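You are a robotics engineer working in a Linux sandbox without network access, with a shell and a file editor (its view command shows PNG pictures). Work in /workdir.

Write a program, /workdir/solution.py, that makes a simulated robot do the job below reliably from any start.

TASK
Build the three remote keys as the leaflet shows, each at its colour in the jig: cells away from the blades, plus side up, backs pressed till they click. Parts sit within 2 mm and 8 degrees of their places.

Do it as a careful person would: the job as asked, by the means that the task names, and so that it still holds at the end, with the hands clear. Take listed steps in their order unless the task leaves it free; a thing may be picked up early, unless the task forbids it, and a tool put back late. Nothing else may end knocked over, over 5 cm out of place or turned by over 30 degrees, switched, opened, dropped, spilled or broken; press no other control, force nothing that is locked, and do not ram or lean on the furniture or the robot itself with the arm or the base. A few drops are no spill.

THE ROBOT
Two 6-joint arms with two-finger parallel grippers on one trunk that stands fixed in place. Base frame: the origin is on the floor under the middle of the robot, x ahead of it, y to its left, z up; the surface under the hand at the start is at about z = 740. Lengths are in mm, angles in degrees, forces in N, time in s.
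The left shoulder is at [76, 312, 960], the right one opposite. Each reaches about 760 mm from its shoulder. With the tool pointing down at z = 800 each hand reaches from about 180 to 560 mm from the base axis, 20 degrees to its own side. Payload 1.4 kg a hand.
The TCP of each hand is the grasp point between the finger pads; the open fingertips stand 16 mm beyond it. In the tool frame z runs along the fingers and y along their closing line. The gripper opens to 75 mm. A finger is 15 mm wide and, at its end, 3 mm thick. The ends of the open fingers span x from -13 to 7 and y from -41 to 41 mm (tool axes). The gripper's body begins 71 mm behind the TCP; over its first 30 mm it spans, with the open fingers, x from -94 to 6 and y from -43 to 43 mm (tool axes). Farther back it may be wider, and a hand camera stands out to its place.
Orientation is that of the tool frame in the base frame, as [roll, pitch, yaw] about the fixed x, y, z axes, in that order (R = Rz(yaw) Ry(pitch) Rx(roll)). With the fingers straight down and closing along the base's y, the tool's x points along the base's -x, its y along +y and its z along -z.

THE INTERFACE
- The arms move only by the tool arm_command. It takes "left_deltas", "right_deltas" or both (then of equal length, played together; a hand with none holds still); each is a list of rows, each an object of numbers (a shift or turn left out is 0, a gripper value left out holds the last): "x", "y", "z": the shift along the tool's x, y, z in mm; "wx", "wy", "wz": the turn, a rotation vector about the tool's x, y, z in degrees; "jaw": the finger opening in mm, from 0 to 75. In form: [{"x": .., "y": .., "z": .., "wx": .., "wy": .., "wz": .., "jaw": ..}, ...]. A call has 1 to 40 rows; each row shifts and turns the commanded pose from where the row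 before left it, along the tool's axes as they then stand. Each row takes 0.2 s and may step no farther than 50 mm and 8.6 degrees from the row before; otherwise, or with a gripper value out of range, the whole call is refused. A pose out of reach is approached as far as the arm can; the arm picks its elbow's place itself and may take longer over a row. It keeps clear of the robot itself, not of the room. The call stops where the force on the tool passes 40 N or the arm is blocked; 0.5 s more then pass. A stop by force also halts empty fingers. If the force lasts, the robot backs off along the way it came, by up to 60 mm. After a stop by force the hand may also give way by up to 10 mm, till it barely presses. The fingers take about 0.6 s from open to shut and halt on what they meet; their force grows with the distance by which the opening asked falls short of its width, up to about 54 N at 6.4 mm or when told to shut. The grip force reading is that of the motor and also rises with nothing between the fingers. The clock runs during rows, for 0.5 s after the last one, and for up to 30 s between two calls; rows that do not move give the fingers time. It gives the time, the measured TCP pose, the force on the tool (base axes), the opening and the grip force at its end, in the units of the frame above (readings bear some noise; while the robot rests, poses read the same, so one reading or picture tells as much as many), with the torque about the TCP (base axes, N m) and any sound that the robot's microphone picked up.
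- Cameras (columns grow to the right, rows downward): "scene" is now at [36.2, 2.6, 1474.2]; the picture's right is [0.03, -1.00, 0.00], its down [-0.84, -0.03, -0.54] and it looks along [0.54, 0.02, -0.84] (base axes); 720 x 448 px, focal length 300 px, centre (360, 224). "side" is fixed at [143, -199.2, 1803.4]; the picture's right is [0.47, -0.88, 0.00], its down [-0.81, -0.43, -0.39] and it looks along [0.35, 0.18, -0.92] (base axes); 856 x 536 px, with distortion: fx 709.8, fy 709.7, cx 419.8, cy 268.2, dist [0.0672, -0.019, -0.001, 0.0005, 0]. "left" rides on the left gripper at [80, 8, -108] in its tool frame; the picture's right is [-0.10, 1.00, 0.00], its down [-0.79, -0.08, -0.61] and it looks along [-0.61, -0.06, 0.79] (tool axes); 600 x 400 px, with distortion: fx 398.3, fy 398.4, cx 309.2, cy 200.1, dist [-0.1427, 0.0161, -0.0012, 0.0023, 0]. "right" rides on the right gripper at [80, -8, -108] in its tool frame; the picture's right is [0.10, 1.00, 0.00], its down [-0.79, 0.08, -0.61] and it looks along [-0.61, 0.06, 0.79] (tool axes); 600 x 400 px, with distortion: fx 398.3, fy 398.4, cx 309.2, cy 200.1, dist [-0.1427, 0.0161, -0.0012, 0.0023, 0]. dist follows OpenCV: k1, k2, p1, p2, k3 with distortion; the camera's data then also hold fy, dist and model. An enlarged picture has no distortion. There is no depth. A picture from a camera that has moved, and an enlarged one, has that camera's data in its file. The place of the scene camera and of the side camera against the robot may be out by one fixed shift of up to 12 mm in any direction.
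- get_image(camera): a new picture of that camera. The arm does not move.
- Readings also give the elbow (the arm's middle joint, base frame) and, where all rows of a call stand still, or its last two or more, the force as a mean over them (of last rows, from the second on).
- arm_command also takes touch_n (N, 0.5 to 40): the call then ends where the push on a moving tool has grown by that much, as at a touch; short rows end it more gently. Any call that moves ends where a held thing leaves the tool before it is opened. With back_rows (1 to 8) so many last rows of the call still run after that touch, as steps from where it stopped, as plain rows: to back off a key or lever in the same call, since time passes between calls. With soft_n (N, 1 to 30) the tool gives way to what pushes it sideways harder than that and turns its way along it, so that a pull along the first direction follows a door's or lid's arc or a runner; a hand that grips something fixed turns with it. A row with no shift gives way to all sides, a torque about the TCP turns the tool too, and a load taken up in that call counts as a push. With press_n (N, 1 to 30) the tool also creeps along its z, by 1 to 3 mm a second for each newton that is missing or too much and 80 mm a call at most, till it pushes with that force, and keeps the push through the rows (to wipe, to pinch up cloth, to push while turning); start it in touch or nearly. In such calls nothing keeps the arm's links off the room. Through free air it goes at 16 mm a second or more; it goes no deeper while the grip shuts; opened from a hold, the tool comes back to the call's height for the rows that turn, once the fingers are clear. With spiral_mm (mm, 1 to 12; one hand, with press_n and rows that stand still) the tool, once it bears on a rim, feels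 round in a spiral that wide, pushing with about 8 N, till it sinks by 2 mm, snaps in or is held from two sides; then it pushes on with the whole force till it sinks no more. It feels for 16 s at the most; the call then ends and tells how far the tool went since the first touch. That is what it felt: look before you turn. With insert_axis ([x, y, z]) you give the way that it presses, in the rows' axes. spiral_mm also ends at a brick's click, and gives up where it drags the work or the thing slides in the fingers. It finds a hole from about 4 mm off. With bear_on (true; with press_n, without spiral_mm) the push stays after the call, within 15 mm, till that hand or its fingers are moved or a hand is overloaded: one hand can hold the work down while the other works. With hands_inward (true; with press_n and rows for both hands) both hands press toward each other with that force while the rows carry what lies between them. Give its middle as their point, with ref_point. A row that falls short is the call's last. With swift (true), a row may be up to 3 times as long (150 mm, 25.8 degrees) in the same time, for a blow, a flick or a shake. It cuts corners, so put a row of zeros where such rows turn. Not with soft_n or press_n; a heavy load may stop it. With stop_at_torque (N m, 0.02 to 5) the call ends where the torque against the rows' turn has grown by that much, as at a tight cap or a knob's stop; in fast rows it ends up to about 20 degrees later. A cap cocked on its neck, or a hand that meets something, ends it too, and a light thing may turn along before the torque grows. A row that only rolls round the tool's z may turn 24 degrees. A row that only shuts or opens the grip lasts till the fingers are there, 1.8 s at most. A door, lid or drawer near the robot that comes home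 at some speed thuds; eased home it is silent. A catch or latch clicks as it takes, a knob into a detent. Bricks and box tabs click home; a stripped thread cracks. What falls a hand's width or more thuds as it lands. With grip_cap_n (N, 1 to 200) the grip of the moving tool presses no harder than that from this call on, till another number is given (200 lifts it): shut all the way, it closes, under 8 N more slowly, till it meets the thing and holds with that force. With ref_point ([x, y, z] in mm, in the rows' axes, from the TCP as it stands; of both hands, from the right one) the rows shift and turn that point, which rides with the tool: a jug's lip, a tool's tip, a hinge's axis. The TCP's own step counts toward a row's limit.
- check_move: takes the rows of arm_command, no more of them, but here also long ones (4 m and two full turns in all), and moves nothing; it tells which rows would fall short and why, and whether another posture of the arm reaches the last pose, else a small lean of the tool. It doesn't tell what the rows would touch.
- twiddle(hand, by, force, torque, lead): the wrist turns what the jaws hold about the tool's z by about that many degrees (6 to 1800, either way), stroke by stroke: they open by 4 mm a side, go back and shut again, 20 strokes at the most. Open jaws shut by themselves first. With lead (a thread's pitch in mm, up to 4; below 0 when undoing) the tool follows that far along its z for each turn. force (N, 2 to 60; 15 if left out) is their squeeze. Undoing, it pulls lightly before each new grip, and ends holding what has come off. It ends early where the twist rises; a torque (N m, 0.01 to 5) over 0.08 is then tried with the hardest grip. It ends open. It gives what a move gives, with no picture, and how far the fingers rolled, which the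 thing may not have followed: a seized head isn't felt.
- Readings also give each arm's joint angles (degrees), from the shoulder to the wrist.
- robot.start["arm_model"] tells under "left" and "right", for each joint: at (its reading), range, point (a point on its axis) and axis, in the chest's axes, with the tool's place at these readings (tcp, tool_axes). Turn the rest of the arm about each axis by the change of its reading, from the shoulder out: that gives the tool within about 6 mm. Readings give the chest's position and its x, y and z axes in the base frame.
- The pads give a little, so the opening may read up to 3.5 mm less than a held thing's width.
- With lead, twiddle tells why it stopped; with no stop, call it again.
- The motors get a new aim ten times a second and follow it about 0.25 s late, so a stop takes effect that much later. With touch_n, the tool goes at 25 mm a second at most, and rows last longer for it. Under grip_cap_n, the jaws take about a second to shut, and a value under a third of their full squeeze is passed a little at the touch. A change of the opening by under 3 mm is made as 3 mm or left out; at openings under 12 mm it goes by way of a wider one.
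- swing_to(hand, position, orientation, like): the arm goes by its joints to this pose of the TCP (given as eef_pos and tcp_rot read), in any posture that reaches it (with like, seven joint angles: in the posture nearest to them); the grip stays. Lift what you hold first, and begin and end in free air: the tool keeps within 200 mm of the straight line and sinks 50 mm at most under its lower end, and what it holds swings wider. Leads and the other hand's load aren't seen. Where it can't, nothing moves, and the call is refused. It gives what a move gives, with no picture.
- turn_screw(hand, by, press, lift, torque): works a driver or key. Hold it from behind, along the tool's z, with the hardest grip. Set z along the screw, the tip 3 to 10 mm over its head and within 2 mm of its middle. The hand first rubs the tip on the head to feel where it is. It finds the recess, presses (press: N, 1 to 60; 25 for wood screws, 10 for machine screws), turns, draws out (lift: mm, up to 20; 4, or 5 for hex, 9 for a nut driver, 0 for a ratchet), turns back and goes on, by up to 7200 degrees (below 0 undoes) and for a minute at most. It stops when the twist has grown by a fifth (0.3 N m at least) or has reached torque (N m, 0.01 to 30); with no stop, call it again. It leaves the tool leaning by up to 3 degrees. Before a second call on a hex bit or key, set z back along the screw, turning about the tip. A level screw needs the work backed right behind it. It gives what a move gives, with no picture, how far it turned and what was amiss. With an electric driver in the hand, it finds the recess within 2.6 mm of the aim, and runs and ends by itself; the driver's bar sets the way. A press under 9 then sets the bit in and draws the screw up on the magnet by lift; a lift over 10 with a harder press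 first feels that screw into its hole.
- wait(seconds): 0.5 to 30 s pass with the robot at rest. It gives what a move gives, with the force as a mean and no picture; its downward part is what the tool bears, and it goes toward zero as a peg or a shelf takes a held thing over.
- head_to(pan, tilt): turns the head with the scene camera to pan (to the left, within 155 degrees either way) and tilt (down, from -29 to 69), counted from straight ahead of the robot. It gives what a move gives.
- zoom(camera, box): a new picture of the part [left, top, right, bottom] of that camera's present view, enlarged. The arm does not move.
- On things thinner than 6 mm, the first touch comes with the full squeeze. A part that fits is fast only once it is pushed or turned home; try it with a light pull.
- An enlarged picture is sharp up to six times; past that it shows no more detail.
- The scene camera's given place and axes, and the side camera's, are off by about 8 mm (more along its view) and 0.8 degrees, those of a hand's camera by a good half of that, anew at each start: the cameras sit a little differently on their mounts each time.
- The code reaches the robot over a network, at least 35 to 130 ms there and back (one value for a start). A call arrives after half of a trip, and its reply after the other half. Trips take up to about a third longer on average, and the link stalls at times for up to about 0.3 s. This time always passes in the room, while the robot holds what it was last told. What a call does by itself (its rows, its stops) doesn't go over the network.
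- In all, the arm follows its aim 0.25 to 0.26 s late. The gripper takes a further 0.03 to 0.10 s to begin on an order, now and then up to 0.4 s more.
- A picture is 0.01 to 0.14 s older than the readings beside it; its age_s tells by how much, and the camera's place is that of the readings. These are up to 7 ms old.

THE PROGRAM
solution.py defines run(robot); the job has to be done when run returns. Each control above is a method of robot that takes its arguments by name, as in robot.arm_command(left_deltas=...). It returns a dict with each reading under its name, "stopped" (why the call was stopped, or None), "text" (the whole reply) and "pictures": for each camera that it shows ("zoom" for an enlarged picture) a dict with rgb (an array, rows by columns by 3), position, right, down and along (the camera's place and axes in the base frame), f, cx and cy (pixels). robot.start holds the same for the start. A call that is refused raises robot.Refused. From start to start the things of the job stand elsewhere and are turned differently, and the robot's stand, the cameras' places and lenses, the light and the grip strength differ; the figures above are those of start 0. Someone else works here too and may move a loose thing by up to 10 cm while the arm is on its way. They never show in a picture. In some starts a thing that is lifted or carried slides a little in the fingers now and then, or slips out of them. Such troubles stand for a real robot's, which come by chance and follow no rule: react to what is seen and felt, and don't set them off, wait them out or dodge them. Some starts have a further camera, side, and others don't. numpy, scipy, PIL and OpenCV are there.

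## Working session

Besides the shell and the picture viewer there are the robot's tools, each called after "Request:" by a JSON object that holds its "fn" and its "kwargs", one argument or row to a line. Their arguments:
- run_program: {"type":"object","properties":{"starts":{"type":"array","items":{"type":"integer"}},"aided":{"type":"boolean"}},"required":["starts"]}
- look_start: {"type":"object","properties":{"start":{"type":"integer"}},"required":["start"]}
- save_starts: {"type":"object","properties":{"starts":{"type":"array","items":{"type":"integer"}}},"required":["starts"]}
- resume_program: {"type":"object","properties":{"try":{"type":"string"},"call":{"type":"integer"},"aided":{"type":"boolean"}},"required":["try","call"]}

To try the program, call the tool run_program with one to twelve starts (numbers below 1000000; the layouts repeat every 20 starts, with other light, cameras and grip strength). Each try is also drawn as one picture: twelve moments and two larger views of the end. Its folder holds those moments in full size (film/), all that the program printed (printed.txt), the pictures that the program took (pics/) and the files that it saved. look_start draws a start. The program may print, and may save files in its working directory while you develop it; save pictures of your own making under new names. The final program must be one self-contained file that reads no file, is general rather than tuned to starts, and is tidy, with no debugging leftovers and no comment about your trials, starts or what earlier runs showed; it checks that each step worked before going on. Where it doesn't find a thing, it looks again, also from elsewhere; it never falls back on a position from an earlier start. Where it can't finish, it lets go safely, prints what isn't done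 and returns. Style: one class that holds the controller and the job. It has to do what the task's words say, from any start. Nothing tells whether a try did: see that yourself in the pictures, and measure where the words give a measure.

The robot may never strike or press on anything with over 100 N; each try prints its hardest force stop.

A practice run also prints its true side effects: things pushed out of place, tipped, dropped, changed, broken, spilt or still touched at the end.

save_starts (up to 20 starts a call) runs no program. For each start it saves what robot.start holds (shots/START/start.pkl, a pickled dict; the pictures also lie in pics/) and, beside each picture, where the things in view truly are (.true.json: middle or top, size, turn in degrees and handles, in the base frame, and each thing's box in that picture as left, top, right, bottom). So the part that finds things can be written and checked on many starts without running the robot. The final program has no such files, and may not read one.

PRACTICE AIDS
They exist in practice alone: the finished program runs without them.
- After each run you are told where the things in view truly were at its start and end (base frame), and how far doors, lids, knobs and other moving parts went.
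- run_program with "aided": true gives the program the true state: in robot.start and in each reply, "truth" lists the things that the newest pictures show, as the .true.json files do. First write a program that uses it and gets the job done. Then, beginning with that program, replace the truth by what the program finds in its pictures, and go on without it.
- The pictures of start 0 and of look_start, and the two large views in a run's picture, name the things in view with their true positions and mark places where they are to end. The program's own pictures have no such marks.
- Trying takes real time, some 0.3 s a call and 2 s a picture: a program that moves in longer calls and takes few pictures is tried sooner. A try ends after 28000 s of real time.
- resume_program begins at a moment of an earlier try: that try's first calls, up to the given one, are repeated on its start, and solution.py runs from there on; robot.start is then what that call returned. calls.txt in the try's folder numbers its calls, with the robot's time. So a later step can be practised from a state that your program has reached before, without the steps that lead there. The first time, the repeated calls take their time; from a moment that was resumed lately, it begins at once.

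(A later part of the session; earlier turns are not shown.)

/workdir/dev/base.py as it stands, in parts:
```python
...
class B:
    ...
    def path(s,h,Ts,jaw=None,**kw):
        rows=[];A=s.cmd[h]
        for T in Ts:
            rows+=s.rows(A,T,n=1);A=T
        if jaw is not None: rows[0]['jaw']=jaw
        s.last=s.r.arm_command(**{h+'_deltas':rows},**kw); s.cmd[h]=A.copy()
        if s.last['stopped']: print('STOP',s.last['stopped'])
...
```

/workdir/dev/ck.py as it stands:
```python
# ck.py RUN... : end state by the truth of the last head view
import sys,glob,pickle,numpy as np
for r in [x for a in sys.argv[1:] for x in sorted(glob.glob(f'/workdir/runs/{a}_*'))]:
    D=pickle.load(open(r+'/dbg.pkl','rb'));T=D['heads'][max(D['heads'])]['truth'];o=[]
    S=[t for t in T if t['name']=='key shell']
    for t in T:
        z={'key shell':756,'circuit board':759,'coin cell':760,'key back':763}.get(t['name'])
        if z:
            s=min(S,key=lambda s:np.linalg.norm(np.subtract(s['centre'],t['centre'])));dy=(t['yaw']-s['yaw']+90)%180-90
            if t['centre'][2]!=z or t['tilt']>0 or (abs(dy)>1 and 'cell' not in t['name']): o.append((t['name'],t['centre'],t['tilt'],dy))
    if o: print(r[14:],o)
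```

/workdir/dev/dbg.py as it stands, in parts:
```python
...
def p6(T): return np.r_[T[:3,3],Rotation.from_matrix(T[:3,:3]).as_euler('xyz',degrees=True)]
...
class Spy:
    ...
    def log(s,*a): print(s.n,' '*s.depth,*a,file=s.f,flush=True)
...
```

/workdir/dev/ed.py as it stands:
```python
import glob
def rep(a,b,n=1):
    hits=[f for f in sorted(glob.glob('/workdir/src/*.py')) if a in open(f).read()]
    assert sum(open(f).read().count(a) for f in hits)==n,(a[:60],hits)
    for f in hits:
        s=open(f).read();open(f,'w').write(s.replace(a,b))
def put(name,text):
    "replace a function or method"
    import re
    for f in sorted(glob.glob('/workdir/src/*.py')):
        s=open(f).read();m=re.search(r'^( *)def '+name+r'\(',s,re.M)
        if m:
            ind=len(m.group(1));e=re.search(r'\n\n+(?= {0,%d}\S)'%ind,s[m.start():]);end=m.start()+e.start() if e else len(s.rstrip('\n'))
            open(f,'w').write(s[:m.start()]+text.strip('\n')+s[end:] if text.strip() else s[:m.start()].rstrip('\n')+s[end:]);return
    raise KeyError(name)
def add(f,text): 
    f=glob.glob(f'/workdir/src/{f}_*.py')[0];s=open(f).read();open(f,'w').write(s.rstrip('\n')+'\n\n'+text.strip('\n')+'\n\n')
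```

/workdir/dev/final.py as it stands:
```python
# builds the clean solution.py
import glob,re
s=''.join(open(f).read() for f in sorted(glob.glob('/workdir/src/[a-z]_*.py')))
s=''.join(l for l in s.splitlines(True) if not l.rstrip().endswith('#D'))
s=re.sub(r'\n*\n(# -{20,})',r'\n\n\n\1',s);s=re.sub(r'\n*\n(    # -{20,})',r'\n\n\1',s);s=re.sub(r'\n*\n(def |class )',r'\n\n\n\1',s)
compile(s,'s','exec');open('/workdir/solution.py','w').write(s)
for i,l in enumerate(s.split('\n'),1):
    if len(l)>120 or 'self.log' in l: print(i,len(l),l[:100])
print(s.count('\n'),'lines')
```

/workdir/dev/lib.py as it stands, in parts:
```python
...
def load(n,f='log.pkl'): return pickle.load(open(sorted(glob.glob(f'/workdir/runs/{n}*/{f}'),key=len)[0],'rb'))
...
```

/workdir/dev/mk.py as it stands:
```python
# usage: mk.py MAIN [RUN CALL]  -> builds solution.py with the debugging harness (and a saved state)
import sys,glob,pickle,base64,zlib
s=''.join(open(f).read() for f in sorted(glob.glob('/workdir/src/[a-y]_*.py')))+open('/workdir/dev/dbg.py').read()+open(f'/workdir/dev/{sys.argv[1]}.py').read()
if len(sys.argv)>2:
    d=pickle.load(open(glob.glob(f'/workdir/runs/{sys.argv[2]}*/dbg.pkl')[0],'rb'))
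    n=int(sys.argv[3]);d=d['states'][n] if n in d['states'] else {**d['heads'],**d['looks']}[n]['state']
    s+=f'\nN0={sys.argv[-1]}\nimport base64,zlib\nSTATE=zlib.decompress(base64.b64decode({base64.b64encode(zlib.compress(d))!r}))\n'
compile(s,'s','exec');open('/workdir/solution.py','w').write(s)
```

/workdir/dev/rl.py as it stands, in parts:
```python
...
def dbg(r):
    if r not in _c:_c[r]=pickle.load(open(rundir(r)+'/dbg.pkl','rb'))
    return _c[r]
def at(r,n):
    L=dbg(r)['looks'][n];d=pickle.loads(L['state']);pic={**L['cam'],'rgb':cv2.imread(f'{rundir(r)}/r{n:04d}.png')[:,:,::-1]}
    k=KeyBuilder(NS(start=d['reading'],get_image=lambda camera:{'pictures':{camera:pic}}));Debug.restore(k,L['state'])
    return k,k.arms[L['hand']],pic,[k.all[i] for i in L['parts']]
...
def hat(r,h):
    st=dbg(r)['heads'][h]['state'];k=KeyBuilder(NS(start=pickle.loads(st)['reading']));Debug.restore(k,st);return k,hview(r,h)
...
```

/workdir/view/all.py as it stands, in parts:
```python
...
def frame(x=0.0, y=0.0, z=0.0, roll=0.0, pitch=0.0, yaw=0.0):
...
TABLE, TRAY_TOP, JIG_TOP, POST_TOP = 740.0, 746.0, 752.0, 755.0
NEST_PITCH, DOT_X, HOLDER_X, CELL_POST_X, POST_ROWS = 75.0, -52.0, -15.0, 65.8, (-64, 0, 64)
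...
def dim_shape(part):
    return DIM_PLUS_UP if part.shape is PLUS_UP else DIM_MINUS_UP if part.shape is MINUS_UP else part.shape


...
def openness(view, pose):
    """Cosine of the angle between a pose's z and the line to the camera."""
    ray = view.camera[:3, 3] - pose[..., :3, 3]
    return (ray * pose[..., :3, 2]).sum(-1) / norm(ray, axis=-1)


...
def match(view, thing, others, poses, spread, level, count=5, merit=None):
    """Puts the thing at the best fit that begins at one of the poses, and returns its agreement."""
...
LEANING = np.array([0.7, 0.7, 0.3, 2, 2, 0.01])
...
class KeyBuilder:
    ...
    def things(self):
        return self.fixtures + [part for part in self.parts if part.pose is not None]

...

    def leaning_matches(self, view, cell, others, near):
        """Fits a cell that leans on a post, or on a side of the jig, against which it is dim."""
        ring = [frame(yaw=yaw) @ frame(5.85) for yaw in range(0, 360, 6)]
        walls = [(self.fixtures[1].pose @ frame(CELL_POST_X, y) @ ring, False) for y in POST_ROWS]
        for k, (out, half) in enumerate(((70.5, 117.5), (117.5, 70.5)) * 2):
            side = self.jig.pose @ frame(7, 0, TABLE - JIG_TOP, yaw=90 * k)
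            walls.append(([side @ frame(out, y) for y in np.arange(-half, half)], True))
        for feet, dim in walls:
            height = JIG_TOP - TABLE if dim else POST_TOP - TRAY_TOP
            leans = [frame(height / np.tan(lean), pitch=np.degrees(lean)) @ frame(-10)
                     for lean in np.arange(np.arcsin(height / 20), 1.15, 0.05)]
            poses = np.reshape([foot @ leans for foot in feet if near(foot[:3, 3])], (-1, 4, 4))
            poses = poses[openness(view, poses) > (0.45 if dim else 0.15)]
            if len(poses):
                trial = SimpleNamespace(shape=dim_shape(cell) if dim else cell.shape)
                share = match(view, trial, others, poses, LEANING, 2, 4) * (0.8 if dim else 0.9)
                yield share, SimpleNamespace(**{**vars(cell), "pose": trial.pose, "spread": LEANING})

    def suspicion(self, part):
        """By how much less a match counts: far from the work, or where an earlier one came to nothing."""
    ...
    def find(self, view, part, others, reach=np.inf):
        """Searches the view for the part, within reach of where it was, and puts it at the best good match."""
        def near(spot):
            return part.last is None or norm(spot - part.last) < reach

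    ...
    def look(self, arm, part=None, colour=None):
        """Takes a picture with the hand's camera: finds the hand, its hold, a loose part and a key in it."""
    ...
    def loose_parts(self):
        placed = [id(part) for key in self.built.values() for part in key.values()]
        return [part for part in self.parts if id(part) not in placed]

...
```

View /workdir/view/a.png

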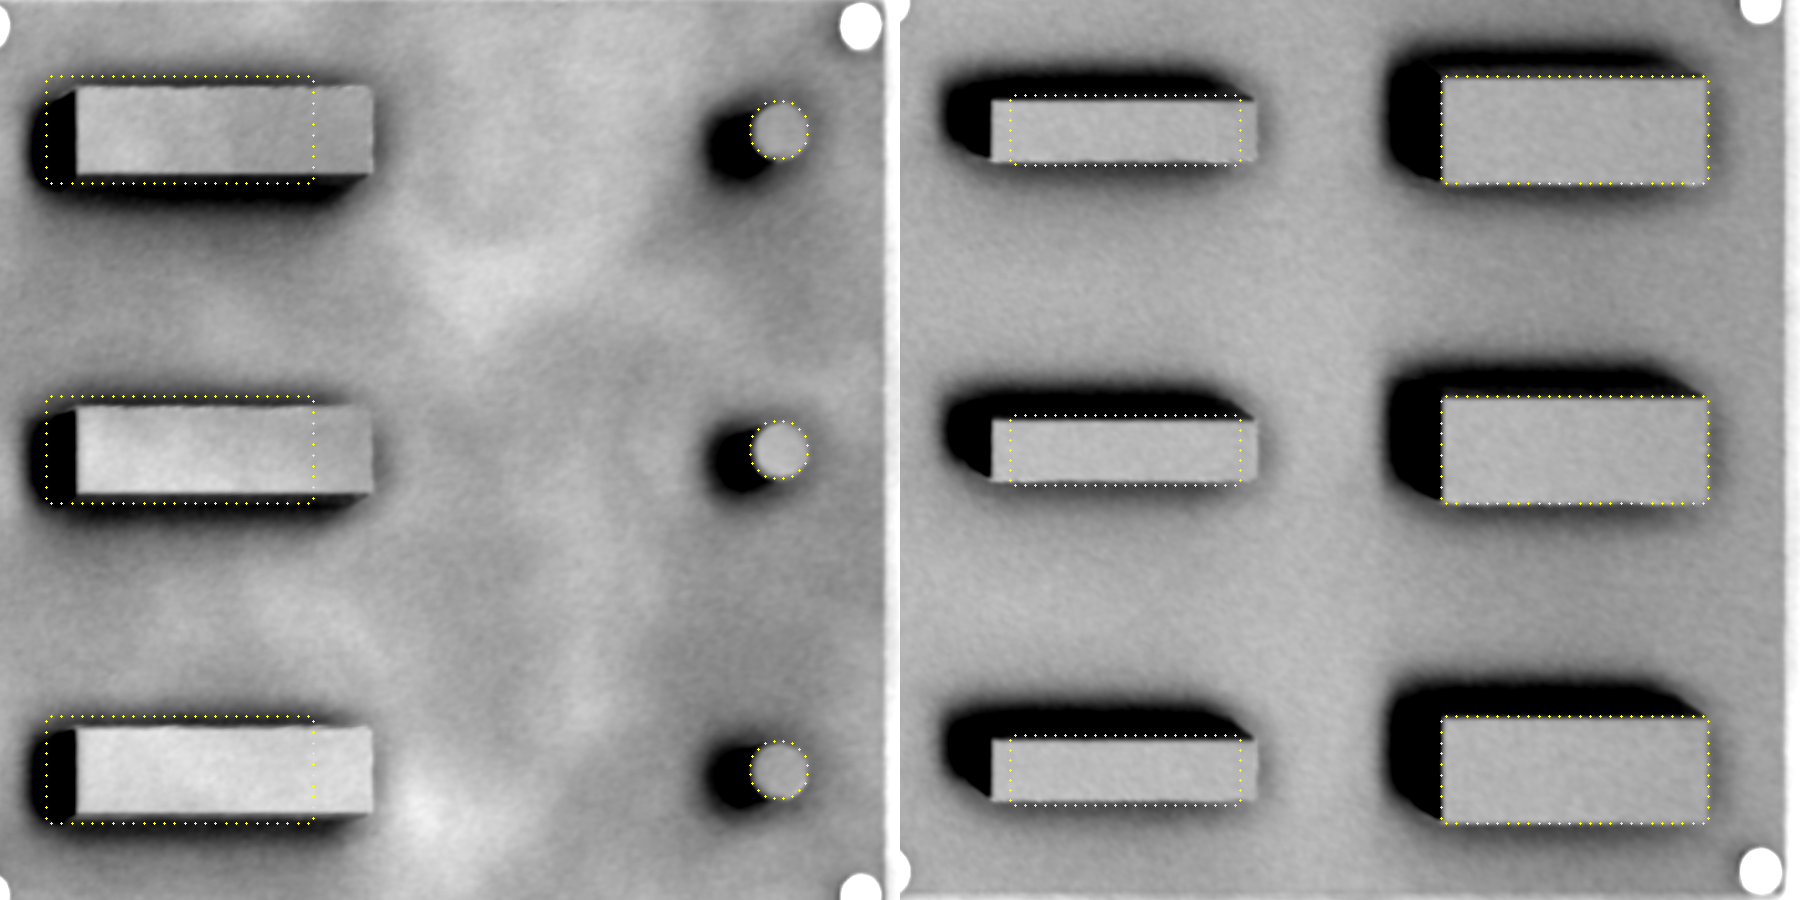

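```bash
cd /workdir/dev && export OMP_NUM_THREADS=1 && python3 - <<'E'
from ed import *
put('leaning_matches','''    def leaning_matches(self, view, cell, others, near):
        """Fits a cell that leans on a post, on its tray's edge, or on a side of the jig, against which it is dim."""
        tray, ring = self.fixtures[1].pose, [frame(yaw=yaw) @ frame(5.85) for yaw in range(0, 360, 6)]
        walls = [(tray @ frame(CELL_POST_X, y) @ ring, POST_TOP - TRAY_TOP, 0.9, False) for y in POST_ROWS]
        for top, halves, weight, dim in ((self.jig.pose @ frame(7), (70.5, 117.5), 0.8, True),
                                         (tray, (94.5, 94.5), 0.75, False)):
            for k, (out, half) in enumerate((halves, halves[::-1]) * 2):
                side = top @ frame(z=TABLE - top[2, 3], yaw=90 * k)
                walls.append(([side @ frame(out, y) for y in np.arange(-half, half)], top[2, 3] - TABLE, weight, dim))
        for feet, height, weight, dim in walls:
            leans = [frame(height / np.tan(lean), pitch=np.degrees(lean)) @ frame(-10)
                     for lean in np.arange(np.arcsin(height / 20), 1.15, 0.05)]
            poses = np.reshape([foot @ leans for foot in feet if near(foot[:3, 3])], (-1, 4, 4))
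            poses = poses[openness(view, poses) > (0.45 if dim else 0.15)]
            if len(poses):
                trial = SimpleNamespace(shape=dim_shape(cell) if dim else cell.shape)
                share = weight * match(view, trial, others, poses, LEANING, 2, 4)
                yield share, SimpleNamespace(**{**vars(cell), "pose": trial.pose, "spread": LEANING})
''')
E
cat > q3.py <<'E'
from rl import *
r='056_start140'
for n in (431,812,859,908,767,771,773,783):
    if n in dbg(r)['heads']: k,v=hat(r,n);ot=k.things()
    else: k,arm,pic,_=at(r,n);v=k.look(arm);ot=v.others
    p=[p for p in k.loose_parts() if p.kind=='cell' and p.pose is None][0];t=time.time();s=k.find(v,p,ot)
    print(n,'%.2f'%s,None if p.pose is None else p6(p.pose),'%.1fs'%(time.time()-t),['%.2f'%s for s,_ in k.leaning_matches(v,p,[o for o in ot if o is not p],lambda s:True)])
for r in ('056_start152','056_start153','056_start144','049_start141','049_start143','049_start147','049_start148'):
    k,v=hat(r,max(dbg(r)['heads']));p=k.all[10];p.pose=None;print(r,['%.2f'%s for s,_ in k.leaning_matches(v,p,k.things(),lambda s:True)])
E
python3 q3.py
```

```text
431 0.66 [474.48  89.81 743.8   -1.99  24.09 -85.07] 2.6s ['0.17', '0.26', '0.15', '0.24', '0.35', '0.22', '0.22', '0.21', '0.17', '0.66']
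812 0.56 [474.48  89.81 743.8   -1.99  24.13 -85.07] 2.8s ['0.19', '0.19', '0.14', '0.22', '0.33', '0.19', '0.20', '0.22', '0.08', '0.66']
859 0.56 [474.48  89.8  743.8   -2.01  24.09 -85.07] 2.7s ['0.12', '0.15', '0.14', '0.26', '0.27', '0.17', '0.22', '0.21', '0.08', '0.66']
908 0.56 [474.48  89.8  743.8   -2.01  24.1  -85.07] 2.7s ['0.16', '0.15', '0.17', '0.25', '0.29', '0.18', '0.20', '0.17', '0.07', '0.66']
767 0.45 [474.9   89.78 743.81  -0.11  24.78 -85.05] 2.0s ['0.12', '0.22', '0.25', '0.38', '0.00', '0.21', '0.24', '0.00', '0.55']
771 0.50 [474.77  88.4  743.33   1.11  22.03 -85.03] 2.3s ['0.33', '0.20', '0.22', '0.39', '0.27', '0.47', '0.30', '0.60']
773 0.51 [474.76  89.73 743.88  -0.73  24.17 -85.06] 2.0s ['0.19', '0.22', '0.24', '0.30', '0.00', '0.21', '0.25', '0.00', '0.61']
783 0.50 [474.64  89.81 743.83  -0.59  24.95 -85.06] 2.6s ['0.14', '0.00', '0.00', '0.37', '0.29', '0.25', '0.00', '0.19', '0.60']
056_start152 ['0.08', '0.17', '0.15', '0.19', '0.34', '0.20', '0.20', '0.23', '0.18', '0.16']
056_start153 ['0.17', '0.20', '0.18', '0.22', '0.40', '0.22', '0.18', '0.27', '0.12', '0.20']
056_start144 ['0.08', '0.08', '0.09', '0.18', '0.33', '0.12', '0.29', '0.21', '0.08', '0.16']
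049_start141 ['0.04', '0.07', '0.06', '0.15', '0.33', '0.22', '0.12', '0.20', '0.13', '0.23']
049_start143 ['0.13', '0.11', '0.13', '0.18', '0.27', '0.17', '0.20', '0.23', '0.13', '0.18']
049_start147 ['0.18', '0.19', '0.29', '0.33', '0.35', '0.25', '0.27', '0.22', '0.11', '0.32']
049_start148 ['0.12', '0.15', '0.15', '0.18', '0.37', '0.20', '0.24', '0.17', '0.13', '0.18']
```

```bash
cd /workdir && dev/lg 056_start153 140 246 "tucked\|SEATED\|rubbed\|held\|jaw" | cut -c1-150; echo; dev/lg 056_start151 776 1080 "cell [0-9L]\|jaw\|servo 12\|INK\|FIT\|DRAG" | awk '$1<800||$1>=878' | cut -c1-120
```

```text
148 jaw 34.5 37.2 23.2
150 look r cam 0.87/179/1 jump 0.5 0.1 held 0.85 [-2.7 0 -18.2 -0.3 -0.1 -0.0] at [328.0 -53.4 792.5 0.2 -0.6 1.7]
152 look r cam 0.92/565/1 jump 0.3 0.2 held 0.83 [-2.6 0 -18.3 -0.3 -0.1 0.0] at [491.4 -132.3 796.4 0 -0.6 1.2]
154 look r cam 0.85/466/1 jump 0.7 0.1 held 0.85 [-2.7 0 -18.3 -0.3 -0.1 -0.0] at [486.8 -133.6 763.8 -0.4 0.5 1.1]
157 look r cam 0.87/391/1 jump 0.4 0.1 held 0.86 [-2.7 0 -18.3 -0.2 -0.1 0.0] at [489.8 -129.3 758.1 2.6 -1.3 1.4]
161 look r cam 0.84/384/1 jump 0.8 0.1 held 0.84 [-2.7 0 -18.3 -0.3 -0.3 0.0] at [490.3 -129.2 756.0 2.7 -1.5 1.4]
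163 tucked 0.9 [-1.7 -1.4 1.9]
165 jaw 50.0 50.1 0.0
168 SEATED? shell [0.7 -0.2 0.7 -0.5 4.5] flat [2.5 -0.1 0.6] 0.60 0.89
181 rubbed [3.0 -1.1 4.8]
185 SEATED? shell [-0.3 -0.6 1.9 -0.3 3.8] flat [2.4 0 0.8] 0.60 0.86
201 rubbed [-1.2 12.9 4.9]
205 SEATED? shell [1.1 1.7 0.8 2.2 4.5] flat [3.0 2.0 3.2] 0.62 0.90
216 rubbed [4.1 -2.6 5.5]
220 SEATED? shell [0.3 0.3 1.3 0.7 4.1] flat [2.5 0.8 1.8] 0.61 0.85
232 rubbed [-2.8 -3.8 2.8]
236 SEATED? shell [-0.2 -0.2 -0.5 0 0.5] flat [-0.6 -0.4 0.0] 0.89 0.89

776 FIT_PART cell white
778 look l cam 0.94/100/1 jump 0.5 0.1 cell 1.00 [561.5 178.6 755.0 0 0.0 59.5]F
779 INK 0.184 o0.89 [0]
781 look l cam 0.92/89/1 jump 1.0 0.2 cell 1.00 [561.6 178.6 755.0 0 0.0 59.5]F
786 look l cam 0.54/84/2 jump 0.9 0.1 cell LOST
797 FIT_PART cell white
799 look l cam 0.65/223/2 jump 1.7 0.3 cell 0.91 [591.6 102.6 740.0 0 0.0 -5.6]F
878 INK 0.343 o0.71 [0]
878 FIT_PART cell blue
880 look l cam 0.66/193/2 jump 1.2 0.4 cell LOST
890 FIT_PART cell blue
898 look l cam 0.87/781/1 jump 0.9 0.2 cell 1.00 [457.3 71.2 758.6 0.2 0.5 -9.6]-
899 INK 0.006 o0.81 [180]
901 look l cam 0.87/641/1 jump 0.5 0.1 cell 1.00 [457.3 71.2 758.5 0.1 0.3 -9.6]-
903 look l cam 0.86/632/1 jump 0.6 0.1 cell 1.00 [457.3 71.2 758.5 0.1 0.3 -9.6]-
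915 servo 12 left [0.4 0.1 1.0 0 -0.3 0.0] F [1.2 -0.1 3.5]
916 look l cam 0.85/623/1 jump 0.6 0 cell 1.00 [457.3 71.2 758.5 0.1 0.3 -9.6]-
928 servo 12 left [0.6 -0.2 1.9 0 -0.5 -0.1] F [1.3 0 5.7]
929 look l cam 0.86/622/1 jump 0.4 0.1 cell 0.99 [457.3 71.0 758.5 0.1 0.3 -9.6]-
941 servo 12 left [0.1 0 1.9 -0.2 -0.6 0.0] F [-1.4 2.6 3.1]
942 look l cam 0.85/623/1 jump 0.3 0 cell 0.98 [457.2 70.8 758.6 0.1 0.3 -9.6]-
943 jaw 16.5 23.0 48.3
944 jaw 32.0 32.2 0.2
955 FIT_PART cell blue
963 look l cam 0.87/458/1 jump 0.5 0.2 cell LOST
965 look l cam 0.87/942/1 jump 1.0 0.1 cell 1.00 [457.2 69.6 758.4 0.4 -0.6 -9.6]-
966 INK 0.003 o0.77 [180]
968 look l cam 0.85/915/1 jump 0.5 0.1 cell 1.00 [457.2 69.6 758.3 0.4 -0.4 -9.6]-
972 look l cam 0.84/862/1 jump 0.3 0 cell 1.00 [457.2 69.6 758.3 0.4 -0.4 -9.6]-
984 servo 12 left [1.4 -1.1 1.7 -0.3 -0.2 0.0] F [3.1 -0.8 4.9]
985 look l cam 0.82/846/1 jump 0.3 0.1 cell 0.87 [457.3 69.4 758.3 0.4 -0.4 -9.6]-
997 servo 12 left [1.1 -0.9 2.0 -0.3 -0.4 -0.0] F [-2.3 0.9 3.7]
998 look l cam 0.82/851/1 jump 0.3 0.1 cell 0.98 [457.4 69.3 758.3 0.4 -0.4 -9.6]-
1010 servo 12 left [1.3 -0.2 1.9 -0.2 -0.4 -0.0] F [0.1 -1.2 5.1]
1011 look l cam 0.82/850/1 jump 0.3 0.1 cell 0.99 [457.5 69.3 758.4 0.4 -0.4 -9.6]-
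1012 jaw 16.5 23.0 48.9
1013 jaw 32.0 32.2 0.3
1024 FIT_PART cell blue
1029 look r cam 0.81/707/1 jump 2.2 0.4 cell LOST
1037 look r cam 0.82/930/1 jump 0.5 0.3 cell LOST
1040 look l cam 0.90/560/1 jump 1.1 0.3 cell 1.00 [457.5 69.0 758.7 0.3 -0.3 -9.6]-
1040 DRAG cell10
1055 servo 12 left [-0.1 0 -1.5 -0.1 0 -0.0] F [-1.7 0.3 0.9]
1076 look r cam 0.78/796/1 jump 2.1 0.5 cell LOST
```

```bash
cd /workdir && python3 - <<'E'
import cv2,numpy as np,glob,pickle
r='runs/056_start151/'
ims=[cv2.imread(r+f'o{n:04d}.jpg') for n in (781,786)]
cv2.imwrite('view/a.png',cv2.resize(np.hstack(ims),None,fx=.8,fy=.8))
d=pickle.load(open(r+'dbg.pkl','rb'))
for n in (778,781,786,799,880): print(n,[(t['centre'],t['tilt']) for t in d['looks'][n]['truth'] if 'cell' in t['name']])
for n,r,aim in d['calls']:
    if 779<n<788: print(n,r['left_eef_pos'],r['left_tcp_rot'],r['left_ft_force'],r['left_opening'])
E
dev/lg 056_start151 776 787 | cut -c1-120
```

```text
778 [([450.0, 70.0, 760.0], 180), ([585.0, 102.0, 742.0], 0), ([555.0, 178.0, 757.0], 0)]
781 [([450.0, 70.0, 760.0], 180), ([585.0, 102.0, 742.0], 0), ([555.0, 178.0, 757.0], 0)]
786 [([450.0, 70.0, 760.0], 180), ([585.0, 102.0, 742.0], 0), ([562.0, 178.0, 756.0], 68)]
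799 [([450.0, 70.0, 760.0], 180), ([585.0, 102.0, 742.0], 0), ([562.0, 178.0, 756.0], 68)]
880 [([450.0, 70.0, 760.0], 180), ([454.0, -7.0, 760.0], 0), ([562.0, 178.0, 756.0], 68)]
780 [548.7, 175.4, 780.1] [179.7, -0.8, -93.5] [1.8, 0.9, 0.7] 28.8
782 [548.7, 175.4, 771.5] [179.3, -0.7, -93.6] [-10.2, 2.4, 0.1] 28.8
783 [552.4, 173.6, 774.9] [-179.9, -0.8, -93.8] [-0.4, 0.7, -2.4] 28.8
784 [550.5, 177.0, 780.9] [180.0, -0.7, -93.4] [9.5, -1.9, -1.0] 28.8
785 [552.7, 177.1, 776.9] [-179.6, -0.7, -93.5] [-8.4, 0.9, 1.2] 28.8
787 [548.8, 176.8, 808.2] [179.9, -0.7, -93.6] [2.6, -0.3, -2.8] 28.8
776 FIT_PART cell white
776 plan 33 left turn 30 tool [561.4 178.7 771.2 0 0.0 89.5] w 20 2.1s
776 plan 125 left turn None tool [456.4 72.5 775.3 0.3 -9.6 -69.7] w 20 0.7s
776 plan 64 left turn 330 tool [588.2 103.7 756.9 0 -25.0 -15.6] w 20 1.4s
776 PICK cell9 
776 plan 33 left turn 30 tool [561.4 178.7 771.2 0 0.0 89.5] w 20 2.0s
778 look l cam 0.94/100/1 jump 0.5 0.1 cell 1.00 [561.5 178.6 755.0 0 0.0 59.5]F
779 INK 0.184 o0.89 [0]
781 look l cam 0.92/89/1 jump 1.0 0.2 cell 1.00 [561.6 178.6 755.0 0 0.0 59.5]F
785 servo 4 left [0.5 0.6 -1.4 0.2 -0.3 -0.1] F [-8.4 0.9 1.2]
786 look l cam 0.54/84/2 jump 0.9 0.1 cell LOST
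786 TROUBLE pick a cell is not where it was
786 TROUBLE fit_part a cell is not where it was
786 RECOVER
786 SURVEY
```

View /workdir/view/a.png

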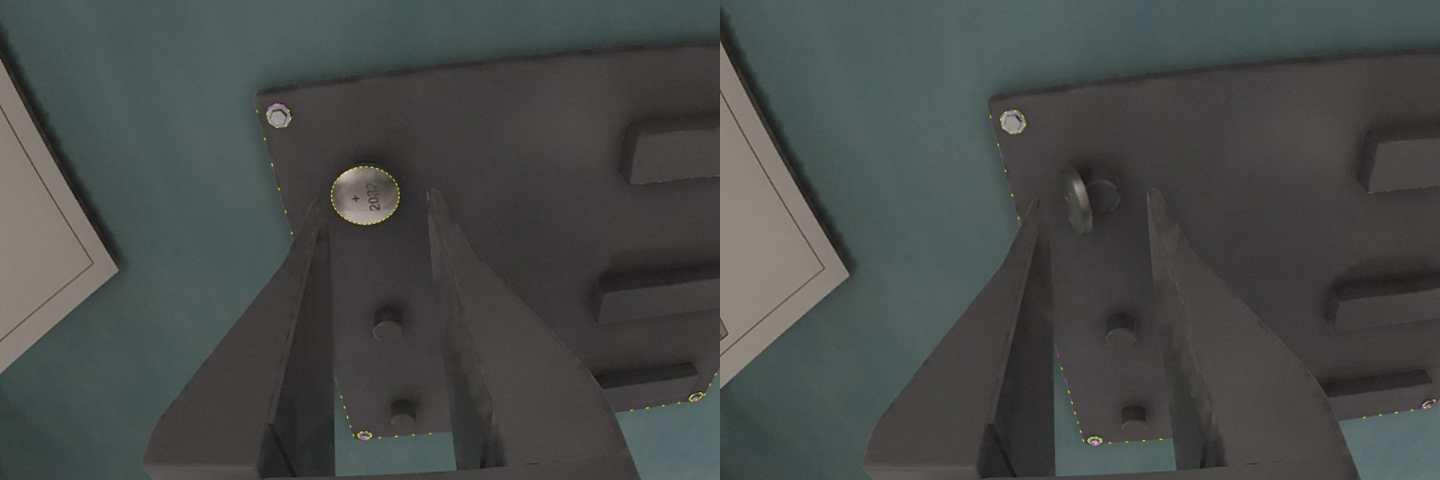

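```bash
cd /workdir/dev && export OMP_NUM_THREADS=1 && cat > q3.py <<'E'
from rl import *
import re
rows=[];lost=[]
for r in sorted(glob.glob('/workdir/runs/04[3-9]_*')+glob.glob('/workdir/runs/056*')):
    if not os.path.exists(r+'/log.txt'):continue
    L=[l.split() for l in open(r+'/log.txt')];d=pickle.load(open(r+'/dbg.pkl','rb'));C={n:x for n,x,_ in d['calls']};first=False
    for i,w in enumerate(L):
        if len(w)<3:continue
        if w[1]=='PICK':first=True;kind=w[2]
        if w[1]=='DRAG' or w[1]=='TROUBLE':first=False
        if w[1]=='servo' and L[i+1][-1]=='LOST':lost.append((r[14:],w[0],L[i+1][-2],first))
        if w[1]=='servo' and first:
            first=False;n=int(w[0]);c=int(w[2]);h='left' if L[i+1][2]=='l' else 'right'
            if c>1:
                P=np.array([C[j][h+'_eef_pos'] for j in range(n-c+1,n+1)]);e=np.array([float(x) for x in re.findall(r'-?\d+\.\d+',' '.join(w))[:3]])
                D=P-P[-1]+e;j=D[:,2].argmin();rows.append((D[j,2],norm(D[j,:2]),'cell' in kind))
            else: rows.append((0,0,'cell' in kind))
R=np.array(rows);print(len(R),R[:,2].sum(),np.percentile(R[:,0],[.2,1,3,10]));print(R[R[:,0]<-4]);print(lost)
E
python3 q3.py
```

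```text
589 183.0 [-7.65 -6.71 -5.34 -3.5 ]
[[-4.7   4.96  1.  ]
 [-4.    1.48  0.  ]
 [-4.3   3.89  1.  ]
 [-5.9   5.63  1.  ]
 [-6.    2.72  1.  ]
 [-4.1   3.37  0.  ]
 [-5.7   4.89  0.  ]
 [-4.7   4.96  0.  ]
 [-8.2   6.8   0.  ]
 [-5.1   3.1   1.  ]
 [-5.    3.05  0.  ]
 [-7.1   4.99  0.  ]
 [-6.2   4.75  0.  ]
 [-7.7   3.13  0.  ]
 [-4.2   2.76  1.  ]
 [-5.    5.53  1.  ]
 [-7.4   5.47  0.  ]
 [-4.9   1.53  0.  ]
 [-4.9   1.65  0.  ]
 [-5.6   3.07  0.  ]
 [-7.    4.39  0.  ]
 [-5.    4.    0.  ]
 [-4.    3.81  1.  ]
 [-4.9   4.13  0.  ]
 [-4.8   2.06  1.  ]
 [-4.1   3.45  0.  ]
 [-6.    5.71  1.  ]
 [-4.5   3.67  1.  ]
 [-4.4   3.53  1.  ]
 [-5.4   5.2   1.  ]
 [-5.3   2.37  1.  ]
 [-5.8   4.74  1.  ]
 [-6.8   3.67  1.  ]
 [-4.1   4.17  1.  ]
 [-4.1   1.58  0.  ]
 [-6.7   2.02  0.  ]
 [-5.4   2.37  0.  ]
 [-4.1   3.35  1.  ]
 [-6.4   1.08  1.  ]
 [-5.5   3.12  1.  ]]
[('056_start151', '785', 'cell', True), ('056_start154', '620', 'cell', True), ('056_start154', '900', 'cell', True), ('056_start154', '919', 'cell', True), ('056_start154', '983', 'cell', True)]
```

```bash
cd /workdir && python3 dev/mk.py m3
```

```text
(no output)
```

Request:
{"fn": "run_program", "kwargs": {
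  "starts": [150,154,140,142,146,148],
  "aided": true
}}

```text
start 150: the program ran to its end; ended at 1341 s after 1287 calls; force stops 0; side effects: none; picture: runs/057_start150/film.png
truly, at the start (base frame, mm): key shell middle [541.0, 91.0, 759.0], turned -90.0 degrees; circuit board middle [495.0, -332.0, 759.0], turned -94.0 degrees; coin cell middle [639.0, 149.0, 757.0], turned -94.0 degrees; key shell middle [523.0, 33.0, 759.0], turned -96.0 degrees; circuit board middle [491.0, -396.0, 759.0], turned -94.0 degrees; coin cell middle [634.0, 103.0, 748.0], turned -85.0 degrees; key shell middle [549.0, 155.0, 759.0], turned -88.0 degrees; circuit board middle [493.0, -455.0, 759.0], turned -90.0 degrees; coin cell middle [633.0, 42.0, 748.0], turned -99.0 degrees; key back middle [708.0, -447.0, 744.0], turned 17.0 degrees; key back middle [600.0, -216.0, 756.0], turned 7.0 degrees; key back middle [581.0, -402.0, 754.0], turned -94.0 degrees
truly, at the end (base frame, mm): key shell middle [552.0, -80.0, 756.0], turned -94.0 degrees; circuit board middle [526.0, -153.0, 759.0], turned -93.0 degrees; coin cell middle [511.0, -152.0, 760.0], turned 132.0 degrees; key shell middle [547.0, -155.0, 756.0], turned -94.0 degrees; circuit board middle [531.0, -79.0, 759.0], turned -94.0 degrees; coin cell middle [516.0, -79.0, 760.0], turned -109.0 degrees; key shell middle [542.0, -230.0, 756.0], turned -94.0 degrees; circuit board middle [522.0, -228.0, 759.0], turned -94.0 degrees; coin cell middle [506.0, -227.0, 762.0], turned -159.0 degrees; key back middle [532.0, -79.0, 763.0], turned 86.0 degrees; key back middle [527.0, -154.0, 763.0], turned -93.0 degrees; key back middle [522.0, -228.0, 763.0], turned -94.0 degrees
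fit_part: injected
fit_part: injected
fit_part: injected
fit_part: injected
fit_part: injected
fit_part: injected
fit_part: the red back has come off again

start 154: the program ran to its end; ended at 1222 s after 1065 calls; force stops 0; side effects: none; picture: runs/057_start154/film.png
truly, at the start (base frame, mm): key shell middle [497.0, 218.0, 759.0], turned -94.0 degrees; circuit board middle [466.0, -199.0, 759.0], turned -91.0 degrees; coin cell middle [574.0, 275.0, 748.0], turned -104.0 degrees; key shell middle [496.0, 157.0, 759.0], turned -87.0 degrees; circuit board middle [465.0, -267.0, 759.0], turned -86.0 degrees; coin cell middle [585.0, 220.0, 757.0], turned -87.0 degrees; key shell middle [490.0, 287.0, 759.0], turned -92.0 degrees; circuit board middle [463.0, -327.0, 759.0], turned -91.0 degrees; coin cell middle [584.0, 178.0, 748.0], turned -87.0 degrees; key back middle [714.0, -273.0, 744.0], turned -21.0 degrees; key back middle [617.0, -20.0, 744.0], turned 82.0 degrees; key back middle [554.0, -266.0, 754.0], turned -91.0 degrees
truly, at the end (base frame, mm): key shell middle [511.0, 55.0, 756.0], turned -91.0 degrees; circuit board middle [491.0, 55.0, 759.0], turned -91.0 degrees; coin cell middle [475.0, -19.0, 760.0], turned 145.0 degrees; key shell middle [509.0, -19.0, 756.0], turned -91.0 degrees; circuit board middle [488.0, -94.0, 759.0], turned -92.0 degrees; coin cell middle [473.0, -93.0, 760.0], turned 55.0 degrees; key shell middle [508.0, -95.0, 756.0], turned -91.0 degrees; circuit board middle [490.0, -19.0, 759.0], turned -91.0 degrees; coin cell middle [476.0, 56.0, 760.0], turned -98.0 degrees; key back middle [491.0, 56.0, 763.0], turned 90.0 degrees; key back middle [489.0, -18.0, 763.0], turned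 88.0 degrees; key back middle [488.0, -95.0, 763.0], turned 89.0 degrees
fit_part: injected
fit_part: injected
fit_part: injected
inspect: a cell is not where it was
inspect: a cell is not where it was
fit_part: injected
fit_part: injected

start 140: the program ran to its end; ended at 1844 s after 1226 calls; force stops 0; side effects: none; picture: runs/057_start140/film.png
truly, at the start (base frame, mm): key shell middle [457.0, 188.0, 759.0], turned -88.0 degrees; circuit board middle [475.0, -233.0, 759.0], turned -85.0 degrees; coin cell middle [533.0, 247.0, 748.0], turned -74.0 degrees; key shell middle [445.0, 126.0, 759.0], turned -88.0 degrees; circuit board middle [480.0, -303.0, 759.0], turned -87.0 degrees; coin cell middle [546.0, 201.0, 757.0], turned -85.0 degrees; key shell middle [439.0, 254.0, 759.0], turned -91.0 degrees; circuit board middle [487.0, -361.0, 759.0], turned -85.0 degrees; coin cell middle [547.0, 138.0, 757.0], turned -67.0 degrees; key back middle [642.0, -376.0, 748.0], turned 18.0 degrees; key back middle [625.0, -183.0, 748.0], turned -75.0 degrees; key back middle [571.0, -289.0, 754.0], turned -85.0 degrees
truly, at the end (base frame, mm): key shell middle [490.0, 26.0, 756.0], turned -85.0 degrees; circuit board middle [355.0, -156.0, 744.0], turned -84.0 degrees; coin cell middle [533.0, 247.0, 748.0], turned -74.0 degrees; key shell middle [498.0, -50.0, 756.0], turned -85.0 degrees; circuit board middle [485.0, -126.0, 759.0], turned -85.0 degrees; coin cell middle [464.0, -53.0, 760.0], turned 172.0 degrees; key shell middle [505.0, -125.0, 756.0], turned -85.0 degrees; circuit board middle [478.0, -51.0, 759.0], turned -84.0 degrees; coin cell middle [470.0, -127.0, 760.0], turned 56.0 degrees; key back middle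 [642.0, -376.0, 748.0], turned 18.0 degrees; key back middle [478.0, -52.0, 763.0], turned -85.0 degrees; key back middle [485.0, -126.0, 763.0], turned 95.0 degrees
fit_part: injected
fit_part: injected
fit_part: a shell is nowhere to be seen
fit_part: a shell is nowhere to be seen
fit_part: a shell is nowhere to be seen
fit_part: a shell is nowhere to be seen
fit_part: a shell is nowhere to be seen
fit_part: a shell is nowhere to be seen
fit_part: a shell is nowhere to be seen
fit_part: injected
fit_part: injected
fit_part: injected
fit_part: the fingers have missed a cell
fit_part: injected
fit_part: injected
not done: the shell of the red key
not done: the board of the red key
not done: the cell of the red key
not done: the back of the red key

start 142: the program ran to its end; ended at 869 s after 860 calls; force stops 0; side effects: none; picture: runs/057_start142/film.png
truly, at the start (base frame, mm): key shell middle [479.0, 232.0, 759.0], turned -88.0 degrees; circuit board middle [461.0, -199.0, 759.0], turned -90.0 degrees; coin cell middle [575.0, 270.0, 748.0], turned -92.0 degrees; key shell middle [480.0, 160.0, 759.0], turned -86.0 degrees; circuit board middle [460.0, -263.0, 759.0], turned -90.0 degrees; coin cell middle [573.0, 227.0, 757.0], turned -90.0 degrees; key shell middle [478.0, 298.0, 759.0], turned -91.0 degrees; circuit board middle [471.0, -321.0, 759.0], turned -86.0 degrees; coin cell middle [570.0, 172.0, 754.0], turned -91.0 degrees; key back middle [575.0, -387.0, 747.0], turned -165.0 degrees; key back middle [551.0, -199.0, 754.0], turned -90.0 degrees; key back middle [550.0, -263.0, 754.0], turned -90.0 degrees
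truly, at the end (base frame, mm): key shell middle [501.0, 57.0, 756.0], turned -90.0 degrees; circuit board middle [481.0, 56.0, 759.0], turned -90.0 degrees; coin cell middle [465.0, 56.0, 760.0], turned 166.0 degrees; key shell middle [501.0, -18.0, 756.0], turned -90.0 degrees; circuit board middle [481.0, -93.0, 759.0], turned -90.0 degrees; coin cell middle [466.0, -18.0, 760.0], turned 35.0 degrees; key shell middle [500.0, -93.0, 756.0], turned -90.0 degrees; circuit board middle [481.0, -18.0, 759.0], turned -90.0 degrees; coin cell middle [465.0, -92.0, 760.0], turned 110.0 degrees; key back middle [481.0, 57.0, 763.0], turned -90.0 degrees; key back middle [481.0, -18.0, 763.0], turned -90.0 degrees; key back middle [480.0, -93.0, 763.0], turned -90.0 degrees
fit_part: injected
fit_part: a pose is out of reach
recover: injected
fit_part: injected
fit_part: stopped in row 16 (left hand): the held thing left the tool; the commanded pose is now the measured one
fit_part: injected

start 146: the program ran to its end; ended at 878 s after 930 calls; force stops 0; side effects: none; picture: runs/057_start146/film.png
truly, at the start (base frame, mm): key shell middle [443.0, 243.0, 759.0], turned -90.0 degrees; circuit board middle [473.0, -191.0, 759.0], turned -91.0 degrees; coin cell middle [544.0, 304.0, 757.0], turned -80.0 degrees; key shell middle [465.0, 175.0, 759.0], turned -82.0 degrees; circuit board middle [465.0, -248.0, 759.0], turned -98.0 degrees; coin cell middle [550.0, 238.0, 755.0], turned -96.0 degrees; key shell middle [448.0, 310.0, 759.0], turned -92.0 degrees; circuit board middle [463.0, -313.0, 759.0], turned -87.0 degrees; coin cell middle [550.0, 181.0, 757.0], turned -87.0 degrees; key back middle [692.0, -272.0, 744.0], turned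 65.0 degrees; key back middle [544.0, -120.0, 753.0], turned 119.0 degrees; key back middle [549.0, -245.0, 754.0], turned -87.0 degrees
truly, at the end (base frame, mm): key shell middle [484.0, 72.0, 756.0], turned -87.0 degrees; circuit board middle [464.0, 71.0, 759.0], turned -87.0 degrees; coin cell middle [448.0, 71.0, 760.0], turned -98.0 degrees; key shell middle [487.0, -3.0, 756.0], turned -87.0 degrees; circuit board middle [471.0, -79.0, 759.0], turned -87.0 degrees; coin cell middle [452.0, -5.0, 760.0], turned -126.0 degrees; key shell middle [491.0, -78.0, 756.0], turned -87.0 degrees; circuit board middle [467.0, -4.0, 759.0], turned -88.0 degrees; coin cell middle [456.0, -80.0, 760.0], turned 78.0 degrees; key back middle [464.0, 71.0, 763.0], turned 94.0 degrees; key back middle [467.0, -4.0, 763.0], turned 93.0 degrees; key back middle [471.0, -79.0, 763.0], turned -87.0 degrees
fit_part: injected
fit_part: injected
fit_part: a cell is not where it was
fit_part: injected
fit_part: injected
fit_part: injected
fit_part: injected

start 148: the program ran to its end; ended at 1028 s after 957 calls; force stops 0; side effects: none; picture: runs/057_start148/film.png
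truly, at the start (base frame, mm): key shell middle [503.0, 278.0, 759.0], turned -100.0 degrees; circuit board middle [450.0, -140.0, 759.0], turned -95.0 degrees; coin cell middle [606.0, 337.0, 757.0], turned -98.0 degrees; key shell middle [499.0, 218.0, 759.0], turned -95.0 degrees; circuit board middle [461.0, -205.0, 759.0], turned -96.0 degrees; coin cell middle [587.0, 275.0, 752.0], turned -92.0 degrees; key shell middle [511.0, 346.0, 759.0], turned -95.0 degrees; circuit board middle [437.0, -268.0, 759.0], turned -95.0 degrees; coin cell middle [595.0, 210.0, 757.0], turned -91.0 degrees; key back middle [420.0, -362.0, 744.0], turned -156.0 degrees; key back middle [539.0, -149.0, 754.0], turned -95.0 degrees; key back middle [651.0, -192.0, 744.0], turned 180.0 degrees; leaflet middle [736.0, 75.0, 873.0], turned -94.0 degrees
truly, at the end (base frame, mm): key shell middle [513.0, 111.0, 756.0], turned -95.0 degrees; circuit board middle [494.0, 113.0, 759.0], turned -95.0 degrees; coin cell middle [470.0, 38.0, 760.0], turned 125.0 degrees; key shell middle [506.0, 35.0, 756.0], turned -95.0 degrees; circuit board middle [485.0, 37.0, 759.0], turned -95.0 degrees; coin cell middle [464.0, -36.0, 760.0], turned -11.0 degrees; key shell middle [499.0, -39.0, 756.0], turned -95.0 degrees; circuit board middle [478.0, -37.0, 759.0], turned -95.0 degrees; coin cell middle [479.0, 114.0, 760.0], turned -105.0 degrees; key back middle [493.0, 113.0, 763.0], turned -95.0 degrees; key back middle [486.0, 37.0, 763.0], turned -95.0 degrees; key back middle [479.0, -37.0, 763.0], turned -96.0 degrees
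fit_part: injected
fit_part: injected
fit_part: injected
fit_part: injected
fit_part: injected
fit_part: injected
fit_part: injected
```

```bash
cd /workdir && python3 dev/final.py; dev/sm 057 | sed 's/([0-9]* sl[^)]*)//g; s/ injected//g'; python3 dev/ck.py 057
```

```text
1829 lines
== 057_start140 |17 shR INJECT !35 |45 shR |87 shW INJECT !103 |113 shR SEARCH !148 a shell is nowhere to be seen |158 shR SEARCH !193 a shell is nowhere to be seen |203 shR SEARCH !238 a shell is nowhere to be seen |248 shR SEARCH !283 a shell is nowhere to be seen |293 shR SEARCH !328 a shell is nowhere to be seen |338 shR SEARCH !373 a shell is nowhere to be seen |383 shR SEARCH !418 a shell is nowhere to be seen |428 shW |464 shB SD INJECT !484 |494 shB SD TURN_OVER SEARCH |578 boW |618 boB INJECT !636 |646 boB SD |700 ceW INJECT !722 |732 ceW !747 the fingers have missed a cell |758 ceW SD INJECT !801 |811 ceW TURN_OVER SEARCH  N |911 ceB SD TURN_OVER SEARCH N  |1061 baW P11  |1120 baB INJECT !1163 |1173 baB T1214:2.9[-2.1 -2.4 1.0] P14 END 1225
== 057_start142 |17 shR |46 shW |74 shB SD |156 boR |187 boW |220 boB |262 ceR INJECT !280 |290 ceR  N  |341 ceW !355 a pose is out of reach SD INJECT !359 |369 ceW TURN_OVER SEARCH N |491 ceB INJECT !510 |520 ceB SD !554 SLIP |564 ceB TURN_OVER SEARCH N |680 baR P11 |720 baW P11  |764 baB INJECT !789 |799 baB P14 END 850
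== 057_start146 |17 shR |50 shW |87 shB |129 boR |156 boW |198 boB INJECT !217 |227 boB |276 ceR INJECT !290 |300 ceR !304 a cell is not where it was |314 ceR N  |376 ceW INJECT !392 |402 ceW SD INJECT !422 |432 ceW N  |481 ceB SD TURN_OVER SEARCH N |660 baR INJECT !677 |687 baR P11 |727 baW INJECT !779 |789 baW SD P14  |868 baB P14 END 920
== 057_start148 |17 shR |48 shW |83 shB INJECT !100 |110 shB SD |170 boR INJECT !186 |196 boR  N  |248 boW INJECT !264 |274 boW |301 boB |337 ceR INJECT !356 |366 ceR N |403 ceW INJECT !425 |435 ceW SD TURN_OVER SEARCH  N |560 ceB SD INJECT !623 |633 ceB TURN_OVER SEARCH N |763 baR SD INJECT !808 |818 baR SEARCH P11 |860 baW P11  |905 baB T937:2.9[-2.4 -2.6 1.5] P11 END 947
== 057_start150 |17 shR SD INJECT !33 |43 shR |83 shW |118 shB SD INJECT !136 |146 shB SD SD |234 boR INJECT !250 |260 boR T287:2.9[-2.2 -1.5 2.2] |292 boW SD |346 boB SD TURN_OVER SEARCH |430 ceR INJECT !447 |457 ceR INJECT !506 |516 ceR  N |610 ceW SD  N |731 ceB INJECT !784 |794 ceB SD TURN_OVER SEARCH N |995 baR DRAG SEARCH T1078:2.5[-2.6 -1.8 1.3] P8 1084:pop !1085 the red back has come off again |1095 baR T1135:2.5[-1.3 -2.1 0.7] P14 |1146 baW TURN_OVER SEARCH P11  |1225 baB T1266:2.9[-2.4 -2.8 0.3] P14  END 1277
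== 057_start154 |17 shR |58 shW |88 shB SD INJECT !131 |141 shB |192 boR T222:2.9[-2.8 -3.1 2.1]  |227 boW |264 boB T295:2.9[-2.4 -1.4 2.4] |310 ceR INJECT !327 |337 ceR SEARCH INJECT !366 |376 ceR SEARCH INJECT !417 |427 ceR SEARCH  N |502 ceW SD TURN_OVER SEARCH  N |670 ceB SD TURN_OVER SEARCH N |800 baR DRAG SEARCH T888:2.9[-1.4 -1.9 1.1] P11 |898 baW P11  |968 baB INJECT !992 |1002 baB P14 END 1055
057_start140 [('circuit board', [355.0, -156.0, 744.0], 0, 1.0), ('coin cell', [533.0, 247.0, 748.0], 0, 11.0), ('key back', [642.0, -376.0, 748.0], 10, -77.0), ('key back', [561.0, -289.0, 756.0], 7, 3.0)]
057_start150 [('coin cell', [506.0, -227.0, 762.0], 2, -65.0)]
057_start154 [('coin cell', [475.0, -19.0, 760.0], 1, 56.0)]
```

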